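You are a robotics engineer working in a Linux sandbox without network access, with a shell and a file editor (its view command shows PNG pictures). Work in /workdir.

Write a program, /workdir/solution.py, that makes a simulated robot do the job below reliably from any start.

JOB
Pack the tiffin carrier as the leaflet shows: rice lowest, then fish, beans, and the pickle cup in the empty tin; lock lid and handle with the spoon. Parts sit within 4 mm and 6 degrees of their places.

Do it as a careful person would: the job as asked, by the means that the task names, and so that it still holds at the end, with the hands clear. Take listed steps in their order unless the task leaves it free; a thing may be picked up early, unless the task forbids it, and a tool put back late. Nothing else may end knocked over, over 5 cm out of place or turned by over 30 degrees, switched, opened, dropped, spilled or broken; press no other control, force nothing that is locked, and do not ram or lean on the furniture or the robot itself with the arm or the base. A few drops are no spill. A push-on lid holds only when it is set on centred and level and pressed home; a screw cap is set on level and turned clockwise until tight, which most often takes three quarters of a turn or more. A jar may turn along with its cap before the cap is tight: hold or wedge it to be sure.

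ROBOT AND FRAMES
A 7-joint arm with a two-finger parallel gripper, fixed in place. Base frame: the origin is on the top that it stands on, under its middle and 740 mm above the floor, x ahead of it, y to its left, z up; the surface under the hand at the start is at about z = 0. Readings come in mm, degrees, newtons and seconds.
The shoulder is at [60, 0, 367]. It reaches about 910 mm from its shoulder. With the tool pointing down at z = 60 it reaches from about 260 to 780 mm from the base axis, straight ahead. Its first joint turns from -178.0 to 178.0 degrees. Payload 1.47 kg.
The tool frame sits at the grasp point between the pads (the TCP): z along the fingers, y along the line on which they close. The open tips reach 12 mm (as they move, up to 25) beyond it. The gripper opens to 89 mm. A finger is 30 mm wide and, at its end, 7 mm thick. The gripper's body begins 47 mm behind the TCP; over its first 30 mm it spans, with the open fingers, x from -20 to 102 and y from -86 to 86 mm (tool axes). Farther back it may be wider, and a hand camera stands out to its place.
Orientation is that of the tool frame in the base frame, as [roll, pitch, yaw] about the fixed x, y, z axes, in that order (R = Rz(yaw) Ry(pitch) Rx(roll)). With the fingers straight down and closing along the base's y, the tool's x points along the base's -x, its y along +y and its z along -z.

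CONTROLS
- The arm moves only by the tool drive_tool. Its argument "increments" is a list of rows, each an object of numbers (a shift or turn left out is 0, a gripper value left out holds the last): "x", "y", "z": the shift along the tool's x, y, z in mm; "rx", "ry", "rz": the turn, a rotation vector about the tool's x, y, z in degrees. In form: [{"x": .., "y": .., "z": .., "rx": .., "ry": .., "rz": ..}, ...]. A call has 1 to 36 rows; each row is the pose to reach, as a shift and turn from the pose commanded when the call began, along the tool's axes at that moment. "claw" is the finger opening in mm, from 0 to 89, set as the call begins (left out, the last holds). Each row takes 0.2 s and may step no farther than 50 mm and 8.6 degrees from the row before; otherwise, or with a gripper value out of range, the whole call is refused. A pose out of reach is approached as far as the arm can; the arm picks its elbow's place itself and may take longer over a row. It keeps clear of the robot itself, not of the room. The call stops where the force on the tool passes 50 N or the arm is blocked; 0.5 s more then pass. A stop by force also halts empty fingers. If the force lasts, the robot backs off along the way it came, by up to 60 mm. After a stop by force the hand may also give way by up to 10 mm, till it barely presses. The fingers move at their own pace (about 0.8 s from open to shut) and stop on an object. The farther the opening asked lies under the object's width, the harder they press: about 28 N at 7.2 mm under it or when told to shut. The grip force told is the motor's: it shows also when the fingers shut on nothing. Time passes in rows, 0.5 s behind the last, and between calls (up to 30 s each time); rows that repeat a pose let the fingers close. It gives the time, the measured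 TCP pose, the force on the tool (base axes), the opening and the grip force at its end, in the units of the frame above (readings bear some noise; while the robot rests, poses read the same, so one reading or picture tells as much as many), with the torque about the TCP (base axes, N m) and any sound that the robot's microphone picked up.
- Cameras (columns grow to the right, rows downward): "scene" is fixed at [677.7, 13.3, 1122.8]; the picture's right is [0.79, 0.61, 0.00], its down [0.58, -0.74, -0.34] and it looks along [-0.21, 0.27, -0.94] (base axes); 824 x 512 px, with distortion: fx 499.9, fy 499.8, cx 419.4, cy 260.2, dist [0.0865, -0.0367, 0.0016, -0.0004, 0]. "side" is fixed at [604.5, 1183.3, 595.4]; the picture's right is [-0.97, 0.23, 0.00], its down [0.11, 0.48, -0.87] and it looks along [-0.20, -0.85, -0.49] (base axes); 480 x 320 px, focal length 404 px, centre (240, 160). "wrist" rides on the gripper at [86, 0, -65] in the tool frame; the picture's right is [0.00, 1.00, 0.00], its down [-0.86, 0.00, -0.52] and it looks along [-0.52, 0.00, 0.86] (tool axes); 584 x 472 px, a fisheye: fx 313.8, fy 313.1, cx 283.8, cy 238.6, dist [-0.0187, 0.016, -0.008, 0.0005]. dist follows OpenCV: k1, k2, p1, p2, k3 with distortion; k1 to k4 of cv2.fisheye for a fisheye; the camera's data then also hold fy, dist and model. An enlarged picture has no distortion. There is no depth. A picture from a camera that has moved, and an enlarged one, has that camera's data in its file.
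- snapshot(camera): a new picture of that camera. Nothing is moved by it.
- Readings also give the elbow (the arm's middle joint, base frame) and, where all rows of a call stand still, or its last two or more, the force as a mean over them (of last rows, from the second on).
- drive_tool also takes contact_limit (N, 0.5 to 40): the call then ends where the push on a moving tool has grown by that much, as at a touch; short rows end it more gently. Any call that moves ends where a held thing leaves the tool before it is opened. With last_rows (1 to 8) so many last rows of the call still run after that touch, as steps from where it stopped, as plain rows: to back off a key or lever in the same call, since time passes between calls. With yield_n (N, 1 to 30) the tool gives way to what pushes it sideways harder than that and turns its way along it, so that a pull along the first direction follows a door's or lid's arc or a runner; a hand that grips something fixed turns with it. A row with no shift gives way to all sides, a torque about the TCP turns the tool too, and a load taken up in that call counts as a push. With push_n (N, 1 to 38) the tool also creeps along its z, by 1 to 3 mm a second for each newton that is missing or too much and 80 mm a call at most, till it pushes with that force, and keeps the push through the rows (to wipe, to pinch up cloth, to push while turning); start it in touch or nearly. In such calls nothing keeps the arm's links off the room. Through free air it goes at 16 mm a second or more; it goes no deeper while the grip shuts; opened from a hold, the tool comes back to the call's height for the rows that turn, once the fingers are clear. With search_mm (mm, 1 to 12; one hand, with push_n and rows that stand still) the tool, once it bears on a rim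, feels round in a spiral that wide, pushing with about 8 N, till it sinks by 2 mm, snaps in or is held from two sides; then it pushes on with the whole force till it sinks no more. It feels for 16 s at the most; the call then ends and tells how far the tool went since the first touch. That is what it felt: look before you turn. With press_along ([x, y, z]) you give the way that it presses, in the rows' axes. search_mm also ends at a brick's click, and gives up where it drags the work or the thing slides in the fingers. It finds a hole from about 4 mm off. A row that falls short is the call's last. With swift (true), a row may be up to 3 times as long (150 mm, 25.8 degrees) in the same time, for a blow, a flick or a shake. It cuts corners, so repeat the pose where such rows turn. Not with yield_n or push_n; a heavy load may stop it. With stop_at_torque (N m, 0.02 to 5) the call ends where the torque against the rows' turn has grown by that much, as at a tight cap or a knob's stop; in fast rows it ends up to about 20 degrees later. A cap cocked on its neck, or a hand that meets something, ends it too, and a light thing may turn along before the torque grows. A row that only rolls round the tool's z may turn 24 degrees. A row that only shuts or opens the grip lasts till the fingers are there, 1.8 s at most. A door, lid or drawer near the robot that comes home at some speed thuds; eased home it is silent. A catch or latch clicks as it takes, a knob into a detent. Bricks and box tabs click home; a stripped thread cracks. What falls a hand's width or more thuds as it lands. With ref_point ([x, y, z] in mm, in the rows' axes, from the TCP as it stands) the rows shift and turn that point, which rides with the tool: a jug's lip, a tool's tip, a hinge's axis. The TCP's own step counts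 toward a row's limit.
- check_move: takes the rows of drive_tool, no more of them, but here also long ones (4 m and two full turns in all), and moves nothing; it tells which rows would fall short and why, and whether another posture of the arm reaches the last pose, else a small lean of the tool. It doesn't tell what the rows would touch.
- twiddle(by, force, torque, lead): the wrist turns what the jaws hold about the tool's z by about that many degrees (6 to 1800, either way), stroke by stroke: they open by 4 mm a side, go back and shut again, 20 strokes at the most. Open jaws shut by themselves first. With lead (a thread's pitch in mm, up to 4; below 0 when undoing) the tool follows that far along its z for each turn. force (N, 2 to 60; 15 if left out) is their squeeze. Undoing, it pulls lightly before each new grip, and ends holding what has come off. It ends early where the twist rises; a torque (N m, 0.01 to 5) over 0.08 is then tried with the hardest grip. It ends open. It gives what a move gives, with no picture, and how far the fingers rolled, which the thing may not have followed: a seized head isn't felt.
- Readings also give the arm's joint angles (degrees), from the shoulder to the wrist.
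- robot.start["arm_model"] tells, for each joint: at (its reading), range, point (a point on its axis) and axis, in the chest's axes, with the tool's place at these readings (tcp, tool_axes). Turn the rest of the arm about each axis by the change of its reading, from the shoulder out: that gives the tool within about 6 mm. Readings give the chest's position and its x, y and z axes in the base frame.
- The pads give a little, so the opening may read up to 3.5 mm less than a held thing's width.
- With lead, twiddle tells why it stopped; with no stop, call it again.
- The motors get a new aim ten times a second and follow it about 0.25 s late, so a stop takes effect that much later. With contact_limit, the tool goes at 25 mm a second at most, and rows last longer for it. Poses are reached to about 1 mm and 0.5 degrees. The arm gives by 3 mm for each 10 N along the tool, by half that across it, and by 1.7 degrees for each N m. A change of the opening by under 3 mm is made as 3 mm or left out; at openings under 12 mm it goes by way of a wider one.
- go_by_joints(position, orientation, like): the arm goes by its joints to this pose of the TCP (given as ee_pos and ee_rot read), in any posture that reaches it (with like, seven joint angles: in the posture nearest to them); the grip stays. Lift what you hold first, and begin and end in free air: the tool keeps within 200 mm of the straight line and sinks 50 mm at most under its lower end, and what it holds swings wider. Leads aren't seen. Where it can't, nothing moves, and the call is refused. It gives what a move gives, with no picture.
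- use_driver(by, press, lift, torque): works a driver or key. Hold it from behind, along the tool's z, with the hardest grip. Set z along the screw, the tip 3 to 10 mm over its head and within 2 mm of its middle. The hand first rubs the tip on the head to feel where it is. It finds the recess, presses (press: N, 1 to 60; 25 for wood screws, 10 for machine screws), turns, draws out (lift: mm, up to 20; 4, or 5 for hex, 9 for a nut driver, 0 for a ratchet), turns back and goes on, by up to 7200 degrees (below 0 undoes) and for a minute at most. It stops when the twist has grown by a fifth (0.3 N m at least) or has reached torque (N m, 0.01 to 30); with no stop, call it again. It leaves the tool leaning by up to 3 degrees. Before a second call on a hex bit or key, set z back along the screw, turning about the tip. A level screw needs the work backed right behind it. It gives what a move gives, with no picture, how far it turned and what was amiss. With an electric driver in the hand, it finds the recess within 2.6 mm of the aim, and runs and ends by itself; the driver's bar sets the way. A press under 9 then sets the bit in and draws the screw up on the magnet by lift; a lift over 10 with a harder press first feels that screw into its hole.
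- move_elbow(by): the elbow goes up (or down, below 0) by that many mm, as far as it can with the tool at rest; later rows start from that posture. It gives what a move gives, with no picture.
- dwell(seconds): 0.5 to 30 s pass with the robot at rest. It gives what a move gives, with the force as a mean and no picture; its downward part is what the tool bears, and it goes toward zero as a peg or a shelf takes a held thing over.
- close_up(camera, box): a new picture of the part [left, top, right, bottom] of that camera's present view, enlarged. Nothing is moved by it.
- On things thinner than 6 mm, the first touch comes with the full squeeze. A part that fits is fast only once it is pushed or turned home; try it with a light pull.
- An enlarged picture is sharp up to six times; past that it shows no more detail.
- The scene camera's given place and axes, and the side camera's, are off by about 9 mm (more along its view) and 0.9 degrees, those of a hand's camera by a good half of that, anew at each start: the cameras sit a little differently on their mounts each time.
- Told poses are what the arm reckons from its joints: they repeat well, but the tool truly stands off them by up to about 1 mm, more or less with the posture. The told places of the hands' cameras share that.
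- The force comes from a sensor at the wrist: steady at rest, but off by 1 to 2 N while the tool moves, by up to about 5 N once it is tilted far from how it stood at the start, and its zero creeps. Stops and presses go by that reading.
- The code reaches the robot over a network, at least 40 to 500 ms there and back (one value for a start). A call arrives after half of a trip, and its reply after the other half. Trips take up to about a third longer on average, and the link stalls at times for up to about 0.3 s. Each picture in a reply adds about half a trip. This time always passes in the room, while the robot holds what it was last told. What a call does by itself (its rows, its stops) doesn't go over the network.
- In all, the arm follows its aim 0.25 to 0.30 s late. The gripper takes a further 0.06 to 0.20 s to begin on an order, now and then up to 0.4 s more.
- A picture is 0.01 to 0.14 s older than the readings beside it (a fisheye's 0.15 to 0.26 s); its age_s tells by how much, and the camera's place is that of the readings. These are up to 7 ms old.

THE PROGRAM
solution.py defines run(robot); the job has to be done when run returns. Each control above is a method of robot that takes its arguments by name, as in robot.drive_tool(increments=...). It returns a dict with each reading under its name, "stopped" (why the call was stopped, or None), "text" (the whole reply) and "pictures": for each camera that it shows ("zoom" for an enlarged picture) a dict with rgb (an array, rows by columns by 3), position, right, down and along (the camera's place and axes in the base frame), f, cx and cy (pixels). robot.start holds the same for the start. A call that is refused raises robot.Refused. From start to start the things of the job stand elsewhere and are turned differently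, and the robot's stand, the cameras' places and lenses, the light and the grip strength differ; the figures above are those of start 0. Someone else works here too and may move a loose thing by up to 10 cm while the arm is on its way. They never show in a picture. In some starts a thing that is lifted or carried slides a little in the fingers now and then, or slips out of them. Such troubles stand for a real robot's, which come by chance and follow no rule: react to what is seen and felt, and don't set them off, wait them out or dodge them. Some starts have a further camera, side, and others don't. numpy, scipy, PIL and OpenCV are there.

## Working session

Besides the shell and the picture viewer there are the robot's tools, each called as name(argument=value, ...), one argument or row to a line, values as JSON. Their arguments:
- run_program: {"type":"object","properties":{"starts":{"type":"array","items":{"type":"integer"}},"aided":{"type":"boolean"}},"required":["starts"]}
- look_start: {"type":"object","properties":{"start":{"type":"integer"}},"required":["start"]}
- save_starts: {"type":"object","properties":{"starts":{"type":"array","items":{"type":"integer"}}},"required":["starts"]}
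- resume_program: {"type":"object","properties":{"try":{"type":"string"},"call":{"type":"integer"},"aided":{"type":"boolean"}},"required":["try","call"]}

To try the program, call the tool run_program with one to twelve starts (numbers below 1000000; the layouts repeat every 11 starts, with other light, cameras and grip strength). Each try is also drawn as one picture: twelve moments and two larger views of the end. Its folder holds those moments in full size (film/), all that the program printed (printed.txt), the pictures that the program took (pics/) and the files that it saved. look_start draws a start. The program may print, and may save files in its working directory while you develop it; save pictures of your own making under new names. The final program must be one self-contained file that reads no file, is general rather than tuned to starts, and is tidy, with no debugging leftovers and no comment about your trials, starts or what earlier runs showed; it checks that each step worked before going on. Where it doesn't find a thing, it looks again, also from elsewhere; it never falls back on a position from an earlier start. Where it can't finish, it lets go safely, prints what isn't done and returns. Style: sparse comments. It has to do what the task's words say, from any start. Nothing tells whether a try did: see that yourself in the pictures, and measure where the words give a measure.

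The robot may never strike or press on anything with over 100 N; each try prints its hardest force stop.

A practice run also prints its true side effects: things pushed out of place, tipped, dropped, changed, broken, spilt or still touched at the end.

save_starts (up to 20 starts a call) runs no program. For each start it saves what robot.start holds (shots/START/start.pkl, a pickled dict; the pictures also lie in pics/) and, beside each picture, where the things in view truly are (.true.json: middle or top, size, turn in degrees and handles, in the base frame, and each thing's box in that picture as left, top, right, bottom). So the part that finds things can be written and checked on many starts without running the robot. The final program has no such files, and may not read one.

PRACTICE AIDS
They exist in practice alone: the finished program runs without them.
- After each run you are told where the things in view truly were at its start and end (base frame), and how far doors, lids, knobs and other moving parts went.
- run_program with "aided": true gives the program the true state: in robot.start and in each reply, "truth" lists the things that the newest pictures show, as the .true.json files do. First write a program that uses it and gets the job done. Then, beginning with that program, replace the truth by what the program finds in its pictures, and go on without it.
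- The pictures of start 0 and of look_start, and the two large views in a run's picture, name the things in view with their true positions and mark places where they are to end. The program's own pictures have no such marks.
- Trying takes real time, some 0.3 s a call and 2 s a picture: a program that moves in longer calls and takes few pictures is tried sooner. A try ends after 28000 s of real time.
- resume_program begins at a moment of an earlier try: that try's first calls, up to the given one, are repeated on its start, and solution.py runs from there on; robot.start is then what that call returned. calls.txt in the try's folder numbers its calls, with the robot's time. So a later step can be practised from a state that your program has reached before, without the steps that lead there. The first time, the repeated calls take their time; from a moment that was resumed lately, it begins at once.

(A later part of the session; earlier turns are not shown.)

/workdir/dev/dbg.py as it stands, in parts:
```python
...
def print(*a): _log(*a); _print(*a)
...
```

```bash
cd /workdir; ls runs/041_start201 runs/041_start201/film; python3 - <<'EOF'
from PIL import Image, ImageDraw
import glob
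W=Image.new('RGB',(1600,1500))
for i,s in enumerate((201,203,209)):
    im=Image.open(f'runs/041_start{s}/film.png').convert('RGB')
    w,h=im.size
    a=im.crop((0,0,w//4,200)).resize((640,400)); b=im.crop((0,600,w,h)).resize((960,300))
    c=im.crop((3*w//4,400,w,600)).resize((640,400))
    W.paste(a.resize((480,300)),(0,i*320)); W.paste(im.crop((0,600,w,h)).resize((1024,320)),(490,i*320))
    ImageDraw.Draw(W).text((200,i*320+304),str(s))
W.crop((0,0,1520,960)).save('pics/chk041.png')
EOF
```

```text
runs/041_start201:
calls.txt
film
film.png
pics
printed.txt
solution.py

runs/041_start201/film:
00_0s.png
01_48s.png
02_79s.png
03_130s.png
04_165s.png
05_227s.png
06_292s.png
07_390s.png
08_460s.png
09_603s.png
10_696s.png
11_790s.png
```

View /workdir/pics/chk041.png

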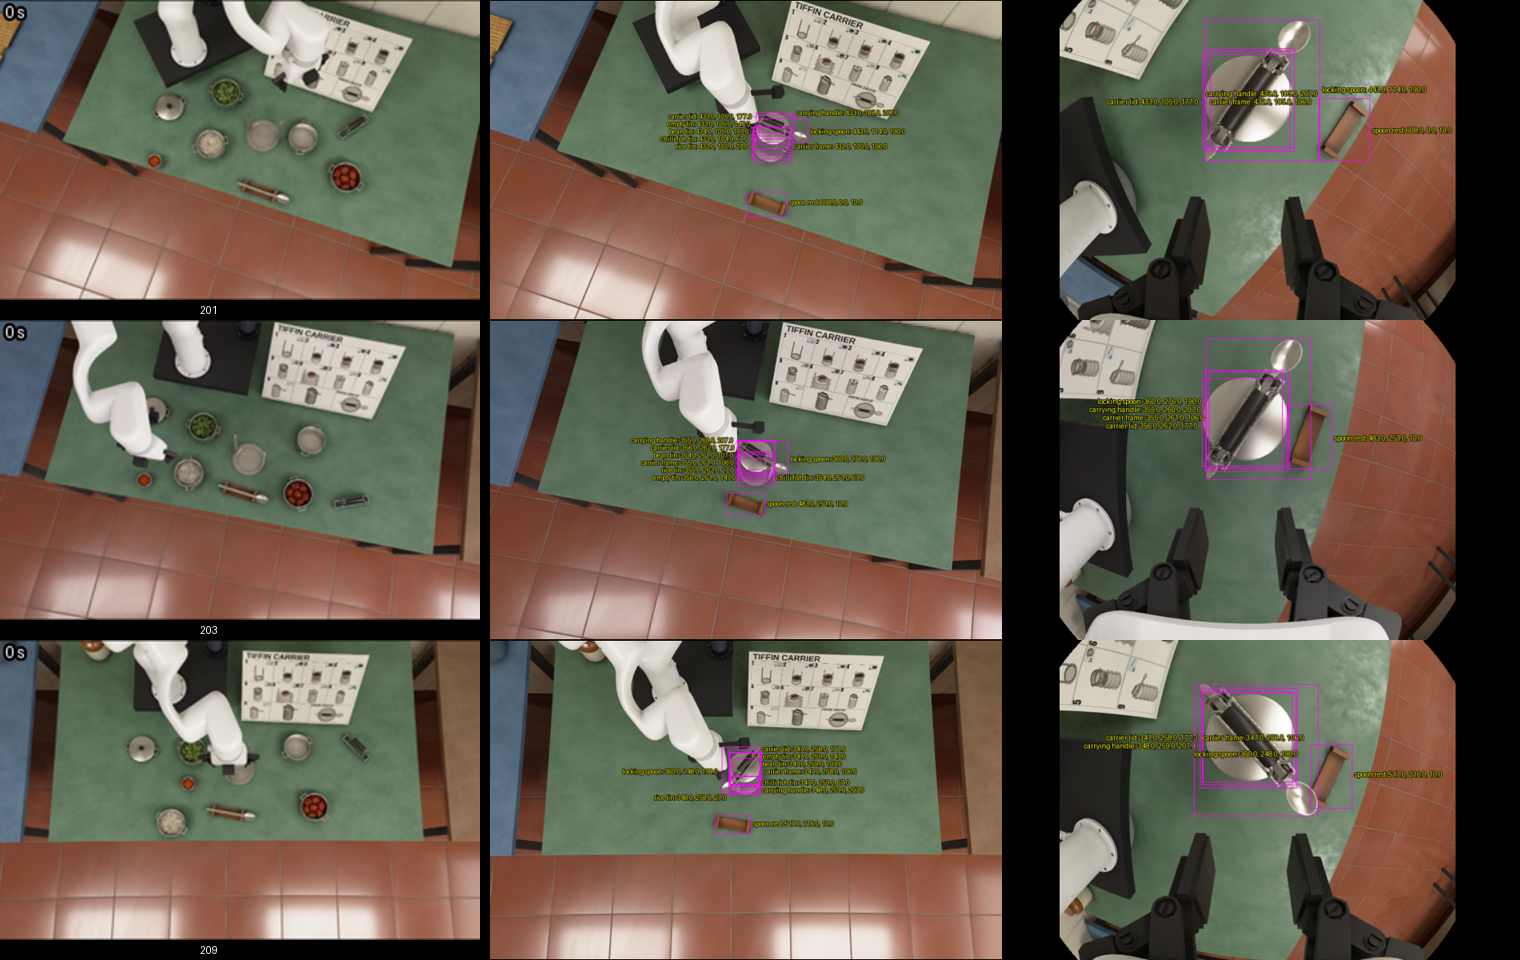

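```bash
cd /workdir; head -3 runs/041_start205/calls.txt | cut -c1-250; for s in 202 205 207; do echo == $s; grep -n -i "left the tool\|thud" runs/041_start$s/calls.txt | cut -c1-260; done; python3 - <<'EOF'
from PIL import Image, ImageDraw
W=Image.new('RGB',(1520,960))
for i,s in enumerate((202,205,207)):
    im=Image.open(f'runs/041_start{s}/film.png').convert('RGB')
    w,h=im.size
    W.paste(im.crop((0,0,w//4,200)).resize((480,300)),(0,i*320)); W.paste(im.crop((0,600,w,h)).resize((1024,320)),(490,i*320))
    ImageDraw.Draw(W).text((200,i*320+304),str(s))
W.save('pics/chk041b.png')
EOF
```

```text
1 1.9 s drive_tool
2 7.3 s drive_tool
3 7.4 s snapshot
== 202
== 205
== 207
```

View /workdir/pics/chk041b.png

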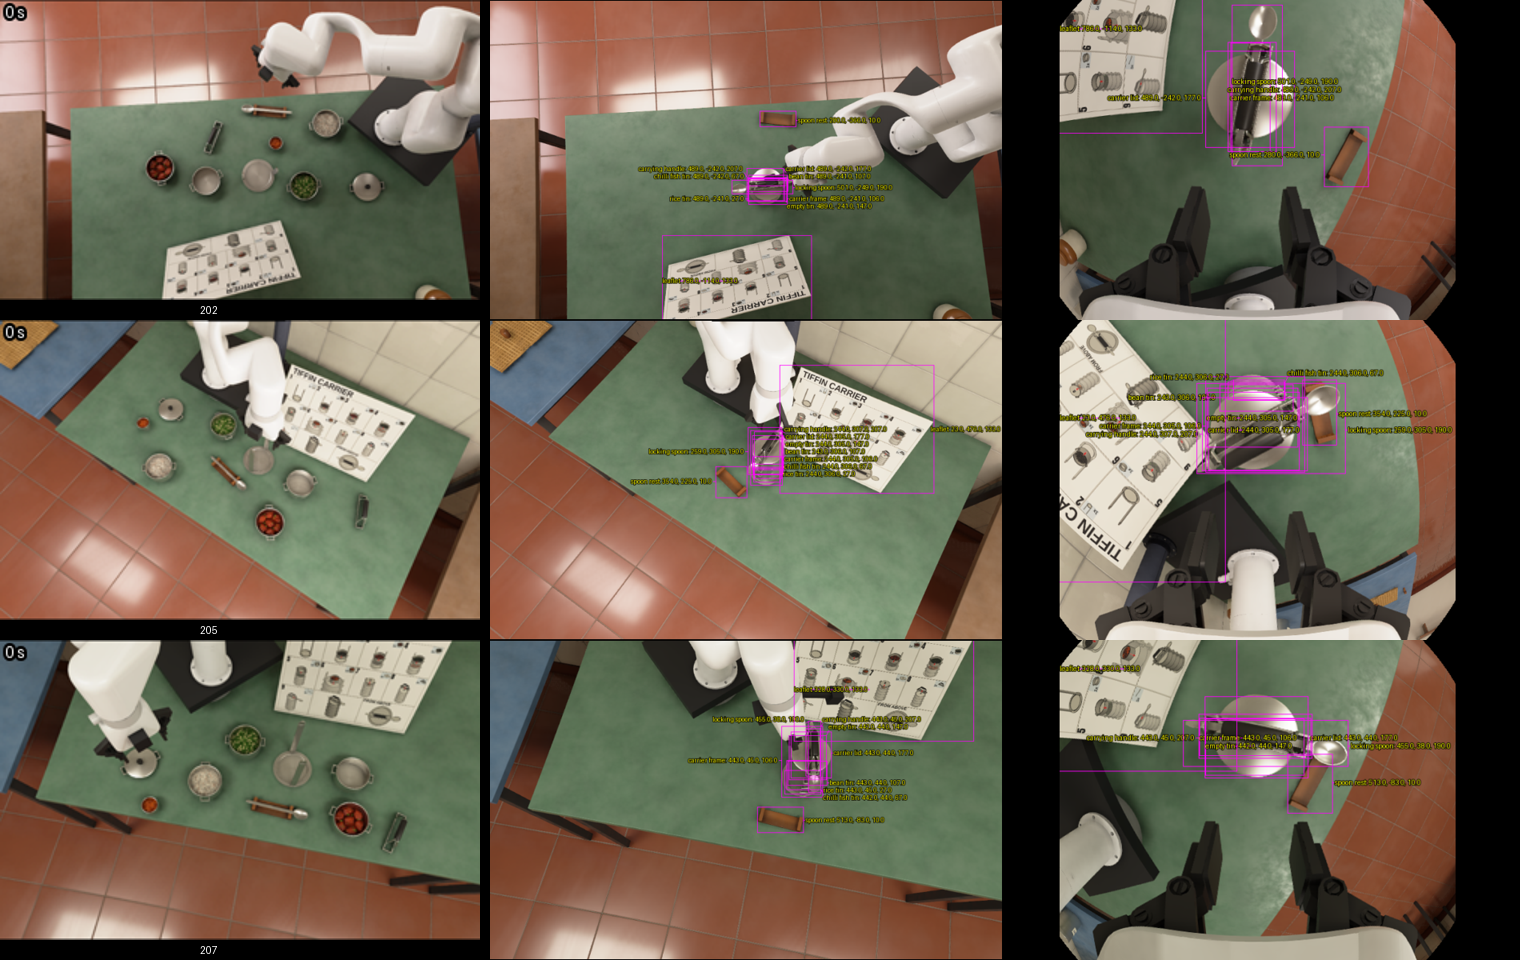

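run_program(
  starts=[311,312,313,314,315,316,317,318,319,320,321],
)

```text
start 311: the program ran to its end; ended at 783 s after 336 calls; force stops 0; side effects: none; picture: runs/042_start311/film.png
truly, at the start (base frame, mm): carrier frame middle [432.0, 105.0, 106.0], turned 41.0 degrees; rice tin middle [385.0, -80.0, 23.0], turned -101.0 degrees; chilli fish tin middle [703.0, 281.0, 23.0], turned -151.0 degrees; bean tin middle [236.0, 54.0, 23.0], turned 48.0 degrees; empty tin middle [512.0, 220.0, 23.0], turned -40.0 degrees; pickle cup middle [349.0, -281.0, 15.0], turned 140.0 degrees; carrier lid middle [181.0, -150.0, 13.0], turned 91.0 degrees; carrying handle middle [553.0, 407.0, 30.0], turned -81.0 degrees; locking spoon middle [617.0, 8.0, 19.0], turned 43.0 degrees; spoon rest middle [608.0, 0.0, 10.0], turned 43.0 degrees; leaflet middle [315.0, 430.0, 133.0], turned 42.0 degrees
truly, at the end (base frame, mm): carrier frame middle [432.0, 106.0, 106.0], turned 41.0 degrees; rice tin middle [432.0, 106.0, 27.0], turned 41.0 degrees; chilli fish tin middle [431.0, 106.0, 67.0], turned -139.0 degrees; bean tin middle [431.0, 106.0, 107.0], turned 42.0 degrees; empty tin middle [433.0, 106.0, 147.0], turned 41.0 degrees; pickle cup middle [432.0, 106.0, 144.0], turned -178.0 degrees; carrier lid middle [433.0, 106.0, 177.0], turned -138.0 degrees; carrying handle middle [432.0, 106.0, 207.0], turned -139.0 degrees; locking spoon middle [444.0, 116.0, 190.0], turned 41.0 degrees; leaflet middle [315.0, 430.0, 133.0], turned 42.0 degrees; spoon rest middle [608.0, 0.0, 10.0], turned 43.0 degrees
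The carrier is packed and locked.

start 312: the program ran to its end; ended at 969 s after 384 calls; force stops 0; side effects: none; picture: runs/042_start312/film.png
truly, at the start (base frame, mm): carrier frame middle [489.0, -241.0, 106.0], turned 140.0 degrees; rice tin middle [183.0, -179.0, 23.0], turned 141.0 degrees; chilli fish tin middle [705.0, -524.0, 23.0], turned -131.0 degrees; bean tin middle [410.0, -92.0, 23.0], turned 140.0 degrees; empty tin middle [629.0, -368.0, 23.0], turned 158.0 degrees; pickle cup middle [358.0, -270.0, 15.0], turned 119.0 degrees; carrier lid middle [257.0, 84.0, 13.0], turned -44.0 degrees; carrying handle middle [493.0, -460.0, 30.0], turned 20.0 degrees; locking spoon middle [287.0, -376.0, 19.0], turned -54.0 degrees; spoon rest middle [280.0, -366.0, 10.0], turned -54.0 degrees
truly, at the end (base frame, mm): carrier frame middle [489.0, -241.0, 106.0], turned 140.0 degrees; rice tin middle [488.0, -241.0, 27.0], turned 140.0 degrees; chilli fish tin middle [489.0, -241.0, 67.0], turned -40.0 degrees; bean tin middle [490.0, -241.0, 107.0], turned 140.0 degrees; empty tin middle [490.0, -240.0, 147.0], turned 140.0 degrees; pickle cup middle [489.0, -241.0, 144.0], turned -160.0 degrees; carrier lid middle [489.0, -241.0, 177.0], turned -40.0 degrees; carrying handle middle [488.0, -239.0, 207.0], turned -40.0 degrees; locking spoon middle [500.0, -249.0, 190.0], turned -40.0 degrees; spoon rest middle [280.0, -366.0, 10.0], turned -54.0 degrees; leaflet middle [786.0, -114.0, 133.0], turned -35.0 degrees
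Trouble: the fingers met something at the fish tin.
The carrier is packed and locked.

start 313: the program ran to its end; ended at 891 s after 341 calls; force stops 0; side effects: none; picture: runs/042_start313/film.png
truly, at the start (base frame, mm): carrier frame middle [354.0, 261.0, 106.0], turned -111.0 degrees; rice tin middle [453.0, 60.0, 23.0], turned -164.0 degrees; chilli fish tin middle [454.0, 456.0, 23.0], turned -156.0 degrees; bean tin middle [274.0, 75.0, 23.0], turned -93.0 degrees; empty tin middle [251.0, 471.0, 23.0], turned 166.0 degrees; pickle cup middle [506.0, -92.0, 15.0], turned 167.0 degrees; carrier lid middle [238.0, -129.0, 13.0], turned 92.0 degrees; carrying handle middle [442.0, 650.0, 30.0], turned -69.0 degrees; locking spoon middle [485.0, 263.0, 19.0], turned 83.0 degrees; spoon rest middle [483.0, 251.0, 10.0], turned 83.0 degrees
truly, at the end (base frame, mm): carrier frame middle [354.0, 261.0, 106.0], turned -111.0 degrees; rice tin middle [355.0, 260.0, 27.0], turned -111.0 degrees; chilli fish tin middle [354.0, 260.0, 67.0], turned -111.0 degrees; bean tin middle [355.0, 260.0, 107.0], turned 69.0 degrees; empty tin middle [354.0, 261.0, 147.0], turned -112.0 degrees; pickle cup middle [352.0, 261.0, 144.0], turned -153.0 degrees; carrier lid middle [354.0, 262.0, 177.0], turned -111.0 degrees; carrying handle middle [355.0, 262.0, 207.0], turned -110.0 degrees; locking spoon middle [361.0, 275.0, 190.0], turned 69.0 degrees; spoon rest middle [483.0, 251.0, 10.0], turned 83.0 degrees
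The carrier is packed and locked.

start 314: the program ran to its end; ended at 808 s after 355 calls; force stops 0; side effects: none; picture: runs/042_start314/film.png
truly, at the start (base frame, mm): carrier frame middle [469.0, 60.0, 106.0], turned -24.0 degrees; rice tin middle [403.0, -206.0, 23.0], turned -120.0 degrees; chilli fish tin middle [659.0, 136.0, 23.0], turned 75.0 degrees; bean tin middle [281.0, -44.0, 23.0], turned 52.0 degrees; empty tin middle [552.0, 250.0, 23.0], turned 32.0 degrees; pickle cup middle [215.0, -336.0, 15.0], turned 119.0 degrees; carrier lid middle [131.0, -180.0, 13.0], turned 55.0 degrees; carrying handle middle [727.0, 319.0, 30.0], turned -13.0 degrees; locking spoon middle [553.0, -68.0, 19.0], turned 55.0 degrees; spoon rest middle [546.0, -78.0, 10.0], turned 55.0 degrees
truly, at the end (base frame, mm): carrier frame middle [469.0, 60.0, 106.0], turned -24.0 degrees; rice tin middle [469.0, 60.0, 27.0], turned -23.0 degrees; chilli fish tin middle [469.0, 61.0, 67.0], turned -23.0 degrees; bean tin middle [468.0, 61.0, 107.0], turned -23.0 degrees; empty tin middle [469.0, 61.0, 147.0], turned -23.0 degrees; pickle cup middle [469.0, 60.0, 144.0], turned -175.0 degrees; carrier lid middle [470.0, 60.0, 177.0], turned 157.0 degrees; carrying handle middle [468.0, 59.0, 207.0], turned -23.0 degrees; locking spoon middle [482.0, 54.0, 190.0], turned -24.0 degrees; spoon rest middle [546.0, -78.0, 10.0], turned 55.0 degrees
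The carrier is packed and locked.

start 315: the program ran to its end; ended at 933 s after 338 calls; force stops 0; side effects: none; picture: runs/042_start315/film.png
truly, at the start (base frame, mm): carrier frame middle [243.0, 305.0, 106.0], turned -180.0 degrees; rice tin middle [481.0, 11.0, 23.0], turned 126.0 degrees; chilli fish tin middle [435.0, 470.0, 23.0], turned 34.0 degrees; bean tin middle [205.0, 116.0, 23.0], turned 55.0 degrees; empty tin middle [252.0, 489.0, 23.0], turned 136.0 degrees; pickle cup middle [366.0, -161.0, 15.0], turned -33.0 degrees; carrier lid middle [249.0, -116.0, 13.0], turned 78.0 degrees; carrying handle middle [216.0, 726.0, 30.0], turned 18.0 degrees; locking spoon middle [356.0, 237.0, 19.0], turned 77.0 degrees; spoon rest middle [354.0, 225.0, 10.0], turned 77.0 degrees
truly, at the end (base frame, mm): carrier frame middle [243.0, 306.0, 106.0], turned 180.0 degrees; rice tin middle [244.0, 305.0, 27.0], turned 180.0 degrees; chilli fish tin middle [244.0, 306.0, 67.0], turned 0.0 degrees; bean tin middle [243.0, 307.0, 107.0], turned 0.0 degrees; empty tin middle [244.0, 306.0, 147.0], turned 0.0 degrees; pickle cup middle [243.0, 306.0, 144.0], turned 28.0 degrees; carrier lid middle [244.0, 306.0, 177.0], turned -180.0 degrees; carrying handle middle [243.0, 306.0, 207.0], turned 0.0 degrees; locking spoon middle [259.0, 305.0, 190.0], turned 0.0 degrees; spoon rest middle [354.0, 225.0, 10.0], turned 77.0 degrees; leaflet middle [22.0, 476.0, 133.0], turned 95.0 degrees
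The carrier is packed and locked.

start 316: the program ran to its end; ended at 892 s after 355 calls; force stops 0; side effects: none; picture: runs/042_start316/film.png
truly, at the start (base frame, mm): carrier frame middle [481.0, -152.0, 106.0], turned -64.0 degrees; rice tin middle [264.0, -346.0, 23.0], turned 150.0 degrees; chilli fish tin middle [616.0, -299.0, 23.0], turned 179.0 degrees; bean tin middle [283.0, -178.0, 23.0], turned 10.0 degrees; empty tin middle [658.0, -127.0, 23.0], turned -15.0 degrees; pickle cup middle [97.0, -410.0, 15.0], turned -9.0 degrees; carrier lid middle [56.0, -308.0, 13.0], turned -3.0 degrees; carrying handle middle [808.0, -288.0, 30.0], turned 155.0 degrees; locking spoon middle [522.0, -415.0, 19.0], turned -12.0 degrees; leaflet middle [620.0, 97.0, 133.0], turned 13.0 degrees
truly, at the end (base frame, mm): carrier frame middle [481.0, -152.0, 106.0], turned -64.0 degrees; rice tin middle [481.0, -151.0, 27.0], turned 117.0 degrees; chilli fish tin middle [482.0, -150.0, 67.0], turned 116.0 degrees; bean tin middle [481.0, -151.0, 107.0], turned -64.0 degrees; empty tin middle [481.0, -151.0, 147.0], turned -63.0 degrees; pickle cup middle [483.0, -152.0, 144.0], turned 47.0 degrees; carrier lid middle [482.0, -152.0, 177.0], turned 117.0 degrees; carrying handle middle [481.0, -151.0, 207.0], turned 116.0 degrees; locking spoon middle [488.0, -166.0, 190.0], turned -64.0 degrees; leaflet middle [620.0, 97.0, 133.0], turned 13.0 degrees; spoon rest middle [510.0, -412.0, 10.0], turned -12.0 degrees
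Trouble: stopped in row 13: the held thing left the tool.
The carrier is packed and locked.

start 317: the program ran to its end; ended at 824 s after 362 calls; force stops 0; side effects: none; picture: runs/042_start317/film.png
truly, at the start (base frame, mm): carrier frame middle [442.0, 45.0, 106.0], turned -35.0 degrees; rice tin middle [336.0, -207.0, 23.0], turned -33.0 degrees; chilli fish tin middle [670.0, 80.0, 23.0], turned -151.0 degrees; bean tin middle [294.0, -34.0, 23.0], turned -128.0 degrees; empty tin middle [565.0, 172.0, 23.0], turned 39.0 degrees; pickle cup middle [304.0, -380.0, 15.0], turned 86.0 degrees; carrier lid middle [164.0, -337.0, 13.0], turned 84.0 degrees; carrying handle middle [771.0, 171.0, 30.0], turned 118.0 degrees; locking spoon middle [522.0, -75.0, 19.0], turned 42.0 degrees; spoon rest middle [513.0, -83.0, 10.0], turned 42.0 degrees
truly, at the end (base frame, mm): carrier frame middle [442.0, 45.0, 106.0], turned -35.0 degrees; rice tin middle [443.0, 45.0, 27.0], turned -35.0 degrees; chilli fish tin middle [444.0, 45.0, 67.0], turned 146.0 degrees; bean tin middle [443.0, 44.0, 107.0], turned -34.0 degrees; empty tin middle [443.0, 44.0, 147.0], turned -35.0 degrees; pickle cup middle [442.0, 46.0, 144.0], turned 150.0 degrees; carrier lid middle [442.0, 45.0, 177.0], turned 145.0 degrees; carrying handle middle [442.0, 44.0, 207.0], turned 145.0 degrees; locking spoon middle [456.0, 36.0, 190.0], turned -35.0 degrees; spoon rest middle [513.0, -83.0, 10.0], turned 42.0 degrees; leaflet middle [328.0, 330.0, 133.0], turned 44.0 degrees
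Trouble: stopped in row 14: the held thing left the tool.
The carrier is packed and locked.

start 318: the program ran to its end; ended at 833 s after 339 calls; force stops 0; side effects: none; picture: runs/042_start318/film.png
truly, at the start (base frame, mm): carrier frame middle [369.0, 171.0, 106.0], turned -75.0 degrees; rice tin middle [521.0, -22.0, 23.0], turned -158.0 degrees; chilli fish tin middle [491.0, 418.0, 23.0], turned -95.0 degrees; bean tin middle [293.0, 18.0, 23.0], turned 90.0 degrees; empty tin middle [345.0, 362.0, 23.0], turned 94.0 degrees; pickle cup middle [549.0, -144.0, 15.0], turned 93.0 degrees; carrier lid middle [268.0, -167.0, 13.0], turned 92.0 degrees; carrying handle middle [482.0, 570.0, 30.0], turned -10.0 degrees; locking spoon middle [529.0, 232.0, 19.0], turned 94.0 degrees
truly, at the end (base frame, mm): carrier frame middle [369.0, 171.0, 106.0], turned -75.0 degrees; rice tin middle [369.0, 171.0, 27.0], turned -75.0 degrees; chilli fish tin middle [369.0, 171.0, 67.0], turned -75.0 degrees; bean tin middle [368.0, 171.0, 107.0], turned 105.0 degrees; empty tin middle [368.0, 170.0, 147.0], turned 105.0 degrees; pickle cup middle [369.0, 171.0, 144.0], turned -164.0 degrees; carrier lid middle [369.0, 171.0, 177.0], turned 105.0 degrees; carrying handle middle [369.0, 172.0, 207.0], turned 105.0 degrees; locking spoon middle [364.0, 187.0, 190.0], turned 105.0 degrees; spoon rest middle [530.0, 220.0, 10.0], turned 94.0 degrees; leaflet middle [148.0, 366.0, 133.0], turned 91.0 degrees
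The carrier is packed and locked.

start 319: the program ran to its end; ended at 827 s after 351 calls; force stops 0; side effects: none; picture: runs/042_start319/film.png
truly, at the start (base frame, mm): carrier frame middle [347.0, 258.0, 106.0], turned -38.0 degrees; rice tin middle [556.0, 8.0, 23.0], turned 59.0 degrees; chilli fish tin middle [497.0, 540.0, 23.0], turned -136.0 degrees; bean tin middle [283.0, 82.0, 23.0], turned 65.0 degrees; empty tin middle [268.0, 480.0, 23.0], turned -59.0 degrees; pickle cup middle [407.0, 66.0, 15.0], turned -23.0 degrees; carrier lid middle [266.0, -117.0, 13.0], turned 79.0 degrees; carrying handle middle [263.0, 713.0, 30.0], turned 42.0 degrees; locking spoon middle [519.0, 228.0, 19.0], turned 80.0 degrees; leaflet middle [63.0, 481.0, 133.0], turned 87.0 degrees
truly, at the end (base frame, mm): carrier frame middle [347.0, 258.0, 106.0], turned -38.0 degrees; rice tin middle [347.0, 259.0, 27.0], turned -38.0 degrees; chilli fish tin middle [347.0, 258.0, 67.0], turned 143.0 degrees; bean tin middle [348.0, 258.0, 107.0], turned -37.0 degrees; empty tin middle [348.0, 258.0, 147.0], turned 143.0 degrees; pickle cup middle [346.0, 259.0, 144.0], turned -32.0 degrees; carrier lid middle [347.0, 259.0, 177.0], turned 142.0 degrees; carrying handle middle [348.0, 259.0, 207.0], turned -37.0 degrees; locking spoon middle [360.0, 250.0, 190.0], turned -37.0 degrees; leaflet middle [63.0, 481.0, 133.0], turned 87.0 degrees; spoon rest middle [517.0, 216.0, 10.0], turned 80.0 degrees
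The carrier is packed and locked.

start 320: the program ran to its end; ended at 801 s after 350 calls; force stops 0; side effects: none; picture: runs/042_start320/film.png
truly, at the start (base frame, mm): carrier frame middle [442.0, -19.0, 106.0], turned -41.0 degrees; rice tin middle [382.0, -203.0, 23.0], turned 146.0 degrees; chilli fish tin middle [682.0, 58.0, 23.0], turned 20.0 degrees; bean tin middle [259.0, -111.0, 23.0], turned 49.0 degrees; empty tin middle [532.0, 160.0, 23.0], turned -66.0 degrees; pickle cup middle [318.0, -296.0, 15.0], turned -68.0 degrees; carrier lid middle [151.0, -312.0, 13.0], turned -131.0 degrees; carrying handle middle [676.0, 308.0, 30.0], turned -178.0 degrees; locking spoon middle [557.0, -99.0, 19.0], turned 53.0 degrees; spoon rest middle [549.0, -109.0, 10.0], turned 53.0 degrees
truly, at the end (base frame, mm): carrier frame middle [442.0, -19.0, 106.0], turned -41.0 degrees; rice tin middle [442.0, -19.0, 27.0], turned 138.0 degrees; chilli fish tin middle [442.0, -18.0, 67.0], turned -42.0 degrees; bean tin middle [441.0, -18.0, 107.0], turned -42.0 degrees; empty tin middle [442.0, -18.0, 147.0], turned -42.0 degrees; pickle cup middle [441.0, -19.0, 144.0], turned -20.0 degrees; carrier lid middle [442.0, -18.0, 177.0], turned -42.0 degrees; carrying handle middle [442.0, -19.0, 207.0], turned 139.0 degrees; locking spoon middle [453.0, -28.0, 190.0], turned -42.0 degrees; spoon rest middle [549.0, -109.0, 10.0], turned 53.0 degrees
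Trouble: stopped in row 9: the held thing left the tool.
The carrier is packed and locked.

start 321: the program ran to its end; ended at 812 s after 339 calls; force stops 0; side effects: none; picture: runs/042_start321/film.png
truly, at the start (base frame, mm): carrier frame middle [423.0, 133.0, 106.0], turned -64.0 degrees; rice tin middle [403.0, -111.0, 23.0], turned 32.0 degrees; chilli fish tin middle [750.0, 219.0, 23.0], turned 69.0 degrees; bean tin middle [240.0, 75.0, 23.0], turned 47.0 degrees; empty tin middle [586.0, 258.0, 23.0], turned -128.0 degrees; pickle cup middle [295.0, -323.0, 15.0], turned -143.0 degrees; carrier lid middle [227.0, -198.0, 13.0], turned 15.0 degrees; carrying handle middle [661.0, 399.0, 30.0], turned 55.0 degrees; locking spoon middle [558.0, -9.0, 19.0], turned 38.0 degrees; leaflet middle [378.0, 462.0, 133.0], turned 51.0 degrees
truly, at the end (base frame, mm): carrier frame middle [423.0, 133.0, 106.0], turned -64.0 degrees; rice tin middle [424.0, 134.0, 27.0], turned -64.0 degrees; chilli fish tin middle [423.0, 134.0, 67.0], turned -65.0 degrees; bean tin middle [423.0, 134.0, 107.0], turned -64.0 degrees; empty tin middle [423.0, 134.0, 147.0], turned 116.0 degrees; pickle cup middle [424.0, 132.0, 144.0], turned -117.0 degrees; carrier lid middle [423.0, 133.0, 177.0], turned 115.0 degrees; carrying handle middle [424.0, 134.0, 207.0], turned -65.0 degrees; locking spoon middle [430.0, 119.0, 190.0], turned -64.0 degrees; spoon rest middle [548.0, -16.0, 10.0], turned 38.0 degrees
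The carrier is packed and locked.
```

```bash
cd /workdir; python3 - <<'EOF'
from PIL import Image, ImageDraw
import glob
W=Image.new('RGB',(1648,1024))
for i,s in enumerate((313,314,320,321)):
    f=sorted(glob.glob(f'runs/042_start{s}/film/*.png'))
    for k,p in enumerate((f[0],f[-1])):
        im=Image.open(p).convert('RGB').resize((412,256)); ImageDraw.Draw(im).text((5,240),f'{s} '+p.split('/')[-1],fill='yellow')
        W.paste(im,((i%2)*824+k*412,(i//2)*256))
f=sorted(glob.glob('runs/042_start312/film/*.png'))
for k,p in enumerate(f[2:9]+f[-1:]):
    im=Image.open(p).convert('RGB').resize((412,256)); ImageDraw.Draw(im).text((5,240),'312 '+p.split('/')[-1],fill='yellow')
    W.paste(im,((k%4)*412,512+(k//4)*256))
W.save('pics/chk042.png')
EOF
ls runs/042_start312/pics | grep png | sed -n 18,48p | tr '\n' ' '; sed -n 58,112p runs/042_start312/calls.txt | awk '{printf "%s:%s:%s ", $1,$2,substr($4,1,5)}'
```

```text
034_scene.png 038_wrist.png 039_zoom.png 043_zoom.png 052_zoom.png 055_zoom.png 056_zoom.png 058_zoom.png 063_zoom.png 068_zoom.png 081_zoom.png 083_zoom.png 085_zoom.png 086_wrist.png 087_scene.png 090_wrist.png 091_zoom.png 096_zoom.png 116_zoom.png 117_wrist.png 118_scene.png 121_wrist.png 122_zoom.png 125_zoom.png 133_zoom.png 134_wrist.png 135_scene.png 138_wrist.png 139_zoom.png 142_zoom.png 150_zoom.png 58:181.3:drive 59:183.0:drive 60:185.3:drive 61:187.2:drive 62:192.2:drive 63:194.9:drive 64:195.2:close 65:195.9:close 66:199.4:drive 67:199.7:close 68:200.4:snaps 69:200.8:snaps 70:218.3:drive 71:218.6:snaps 72:219.1:close 73:222.9:drive 74:225.3:drive 75:227.5:drive 76:229.2:move_ 77:229.4:close 78:231.1:drive 79:232.5:drive 80:233.9:drive 81:237.5:drive 82:239.5:drive 83:241.5:drive 84:246.3:drive 85:247.8:move_ 86:250.4:drive 87:252.8:drive 88:256.1:drive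 89:257.9:drive 90:260.9:drive 91:263.6:drive 92:266.2:drive 93:268.6:drive 94:268.9:close 95:269.7:snaps 96:270.1:snaps 97:287.3:drive 98:287.6:snaps 99:288.1:close 100:291.0:drive 101:294.0:drive 102:294.3:close 103:295.9:drive 104:297.4:drive 105:298.8:drive 106:301.6:drive 107:304.0:drive 108:308.2:drive 109:308.6:close 110:309.3:snaps 111:309.8:snaps 112:327.7:drive 
```

View /workdir/pics/chk042.png

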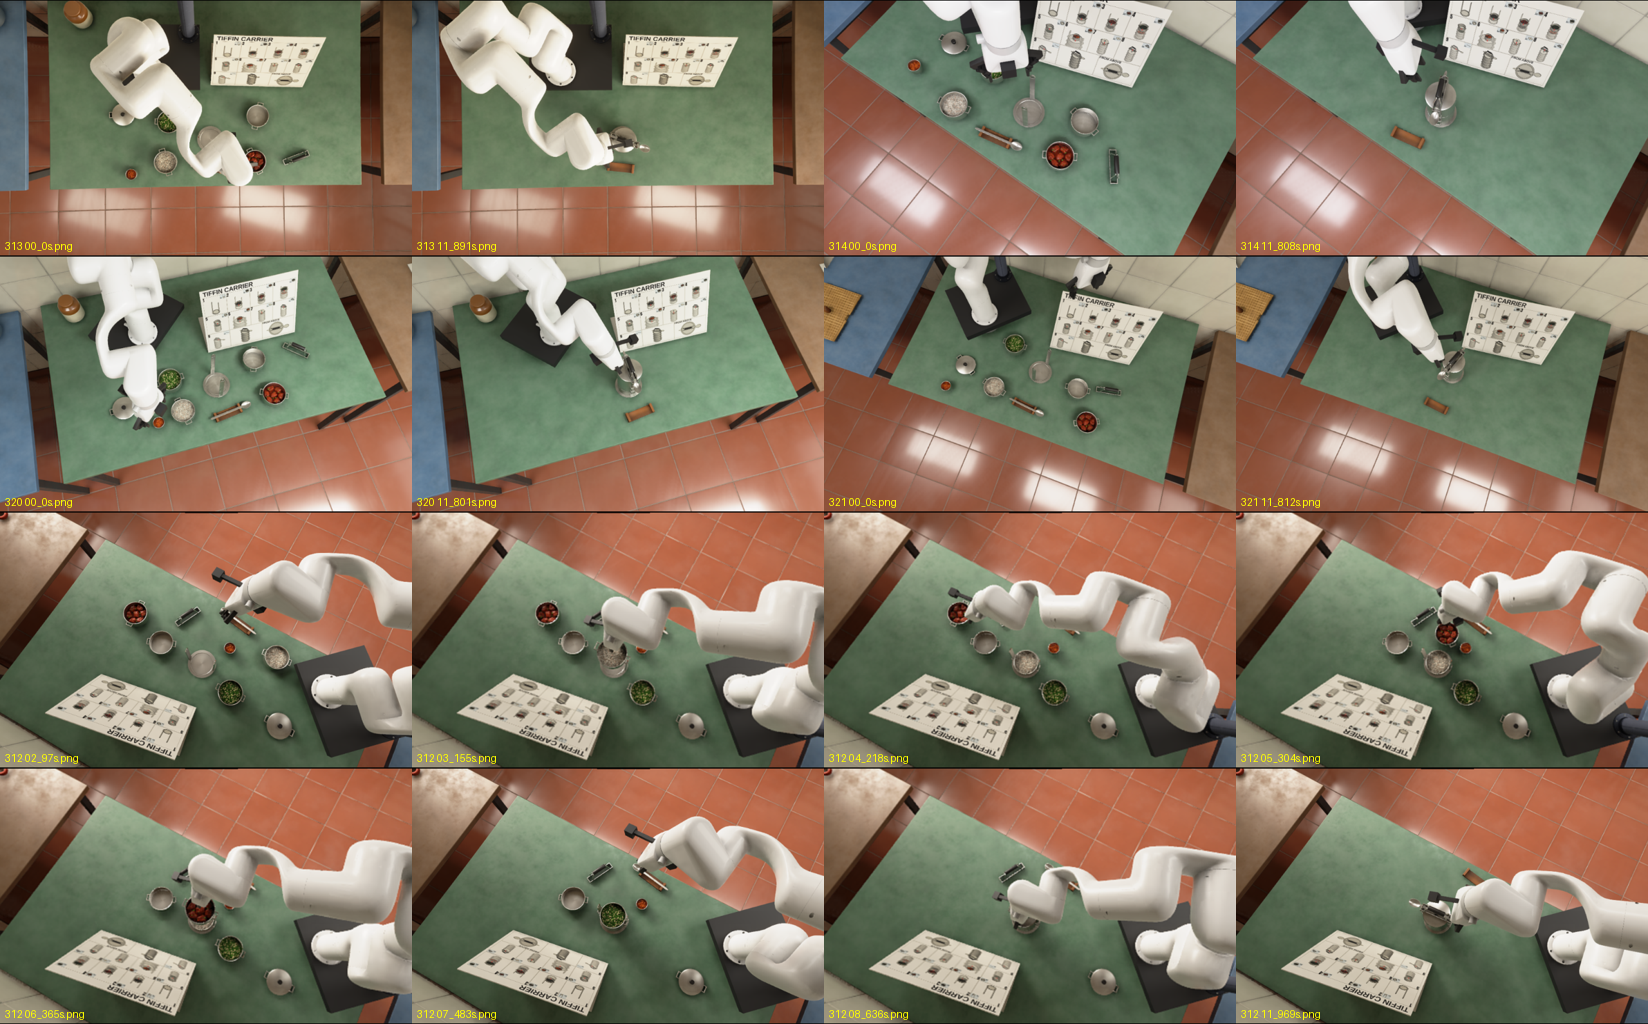

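```bash
cd /workdir; python3 - <<'EOF'
from PIL import Image, ImageDraw
names=['090_wrist','091_zoom','096_zoom','121_wrist','122_zoom','125_zoom']
import glob,json
fs=sorted(glob.glob('runs/042_start312/pics/*.png'))
print([f.split('/')[-1] for f in fs[18:50]])
W=Image.new('RGB',(1500,800))
names=['121_wrist','122_zoom','125_zoom','138_wrist','139_zoom','142_zoom']
for k,n in enumerate(names):
    im=Image.open(f'runs/042_start312/pics/{n}.png').convert('RGB'); im.thumbnail((500,400)); ImageDraw.Draw(im).text((5,5),n,fill='yellow')
    W.paste(im,((k%3)*500,(k//3)*400))
W.save('pics/chk312.png')
EOF
```

```text
['038_wrist.png', '039_zoom.png', '043_zoom.png', '052_zoom.png', '055_zoom.png', '056_zoom.png', '058_zoom.png', '063_zoom.png', '068_zoom.png', '081_zoom.png', '083_zoom.png', '085_zoom.png', '086_wrist.png', '087_scene.png', '090_wrist.png', '091_zoom.png', '096_zoom.png', '116_zoom.png', '117_wrist.png', '118_scene.png', '121_wrist.png', '122_zoom.png', '125_zoom.png', '133_zoom.png', '134_wrist.png', '135_scene.png', '138_wrist.png', '139_zoom.png', '142_zoom.png', '150_zoom.png', '152_zoom.png', '153_zoom.png']
```

View /workdir/pics/chk312.png

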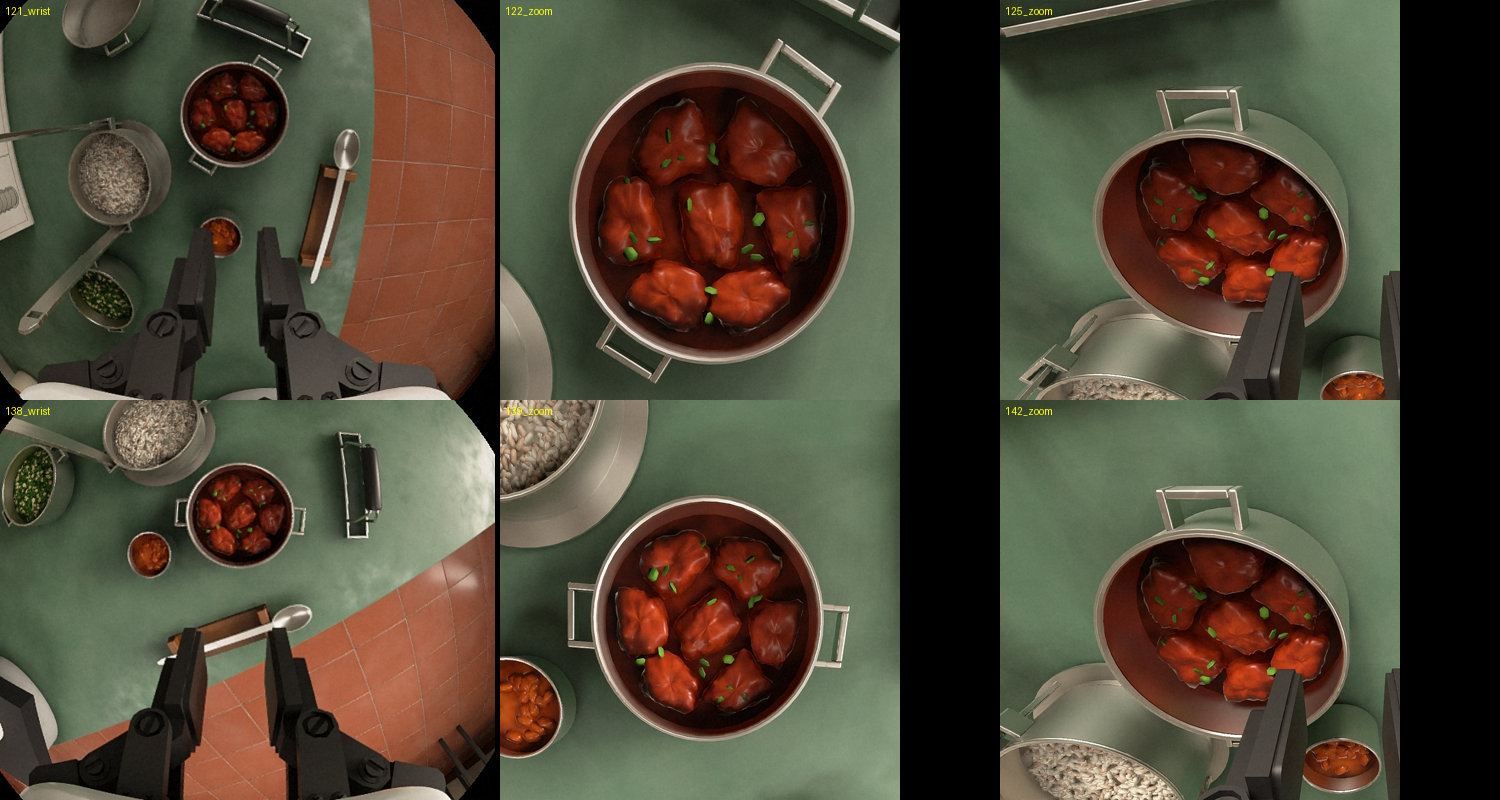

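```bash
cd /workdir; md5sum solution.py runs/041_start200/solution.py runs/042_start321/solution.py; grep -l "left the tool\|slipped out" runs/04[12]_*/printed.txt | wc -l; grep -c "packed and locked" runs/04[12]_*/printed.txt | grep -c ':1'
```

```text
d480b803054dc719ee3dc09fd8b50455  solution.py
d480b803054dc719ee3dc09fd8b50455  runs/041_start200/solution.py
d480b803054dc719ee3dc09fd8b50455  runs/042_start321/solution.py
6
22
```

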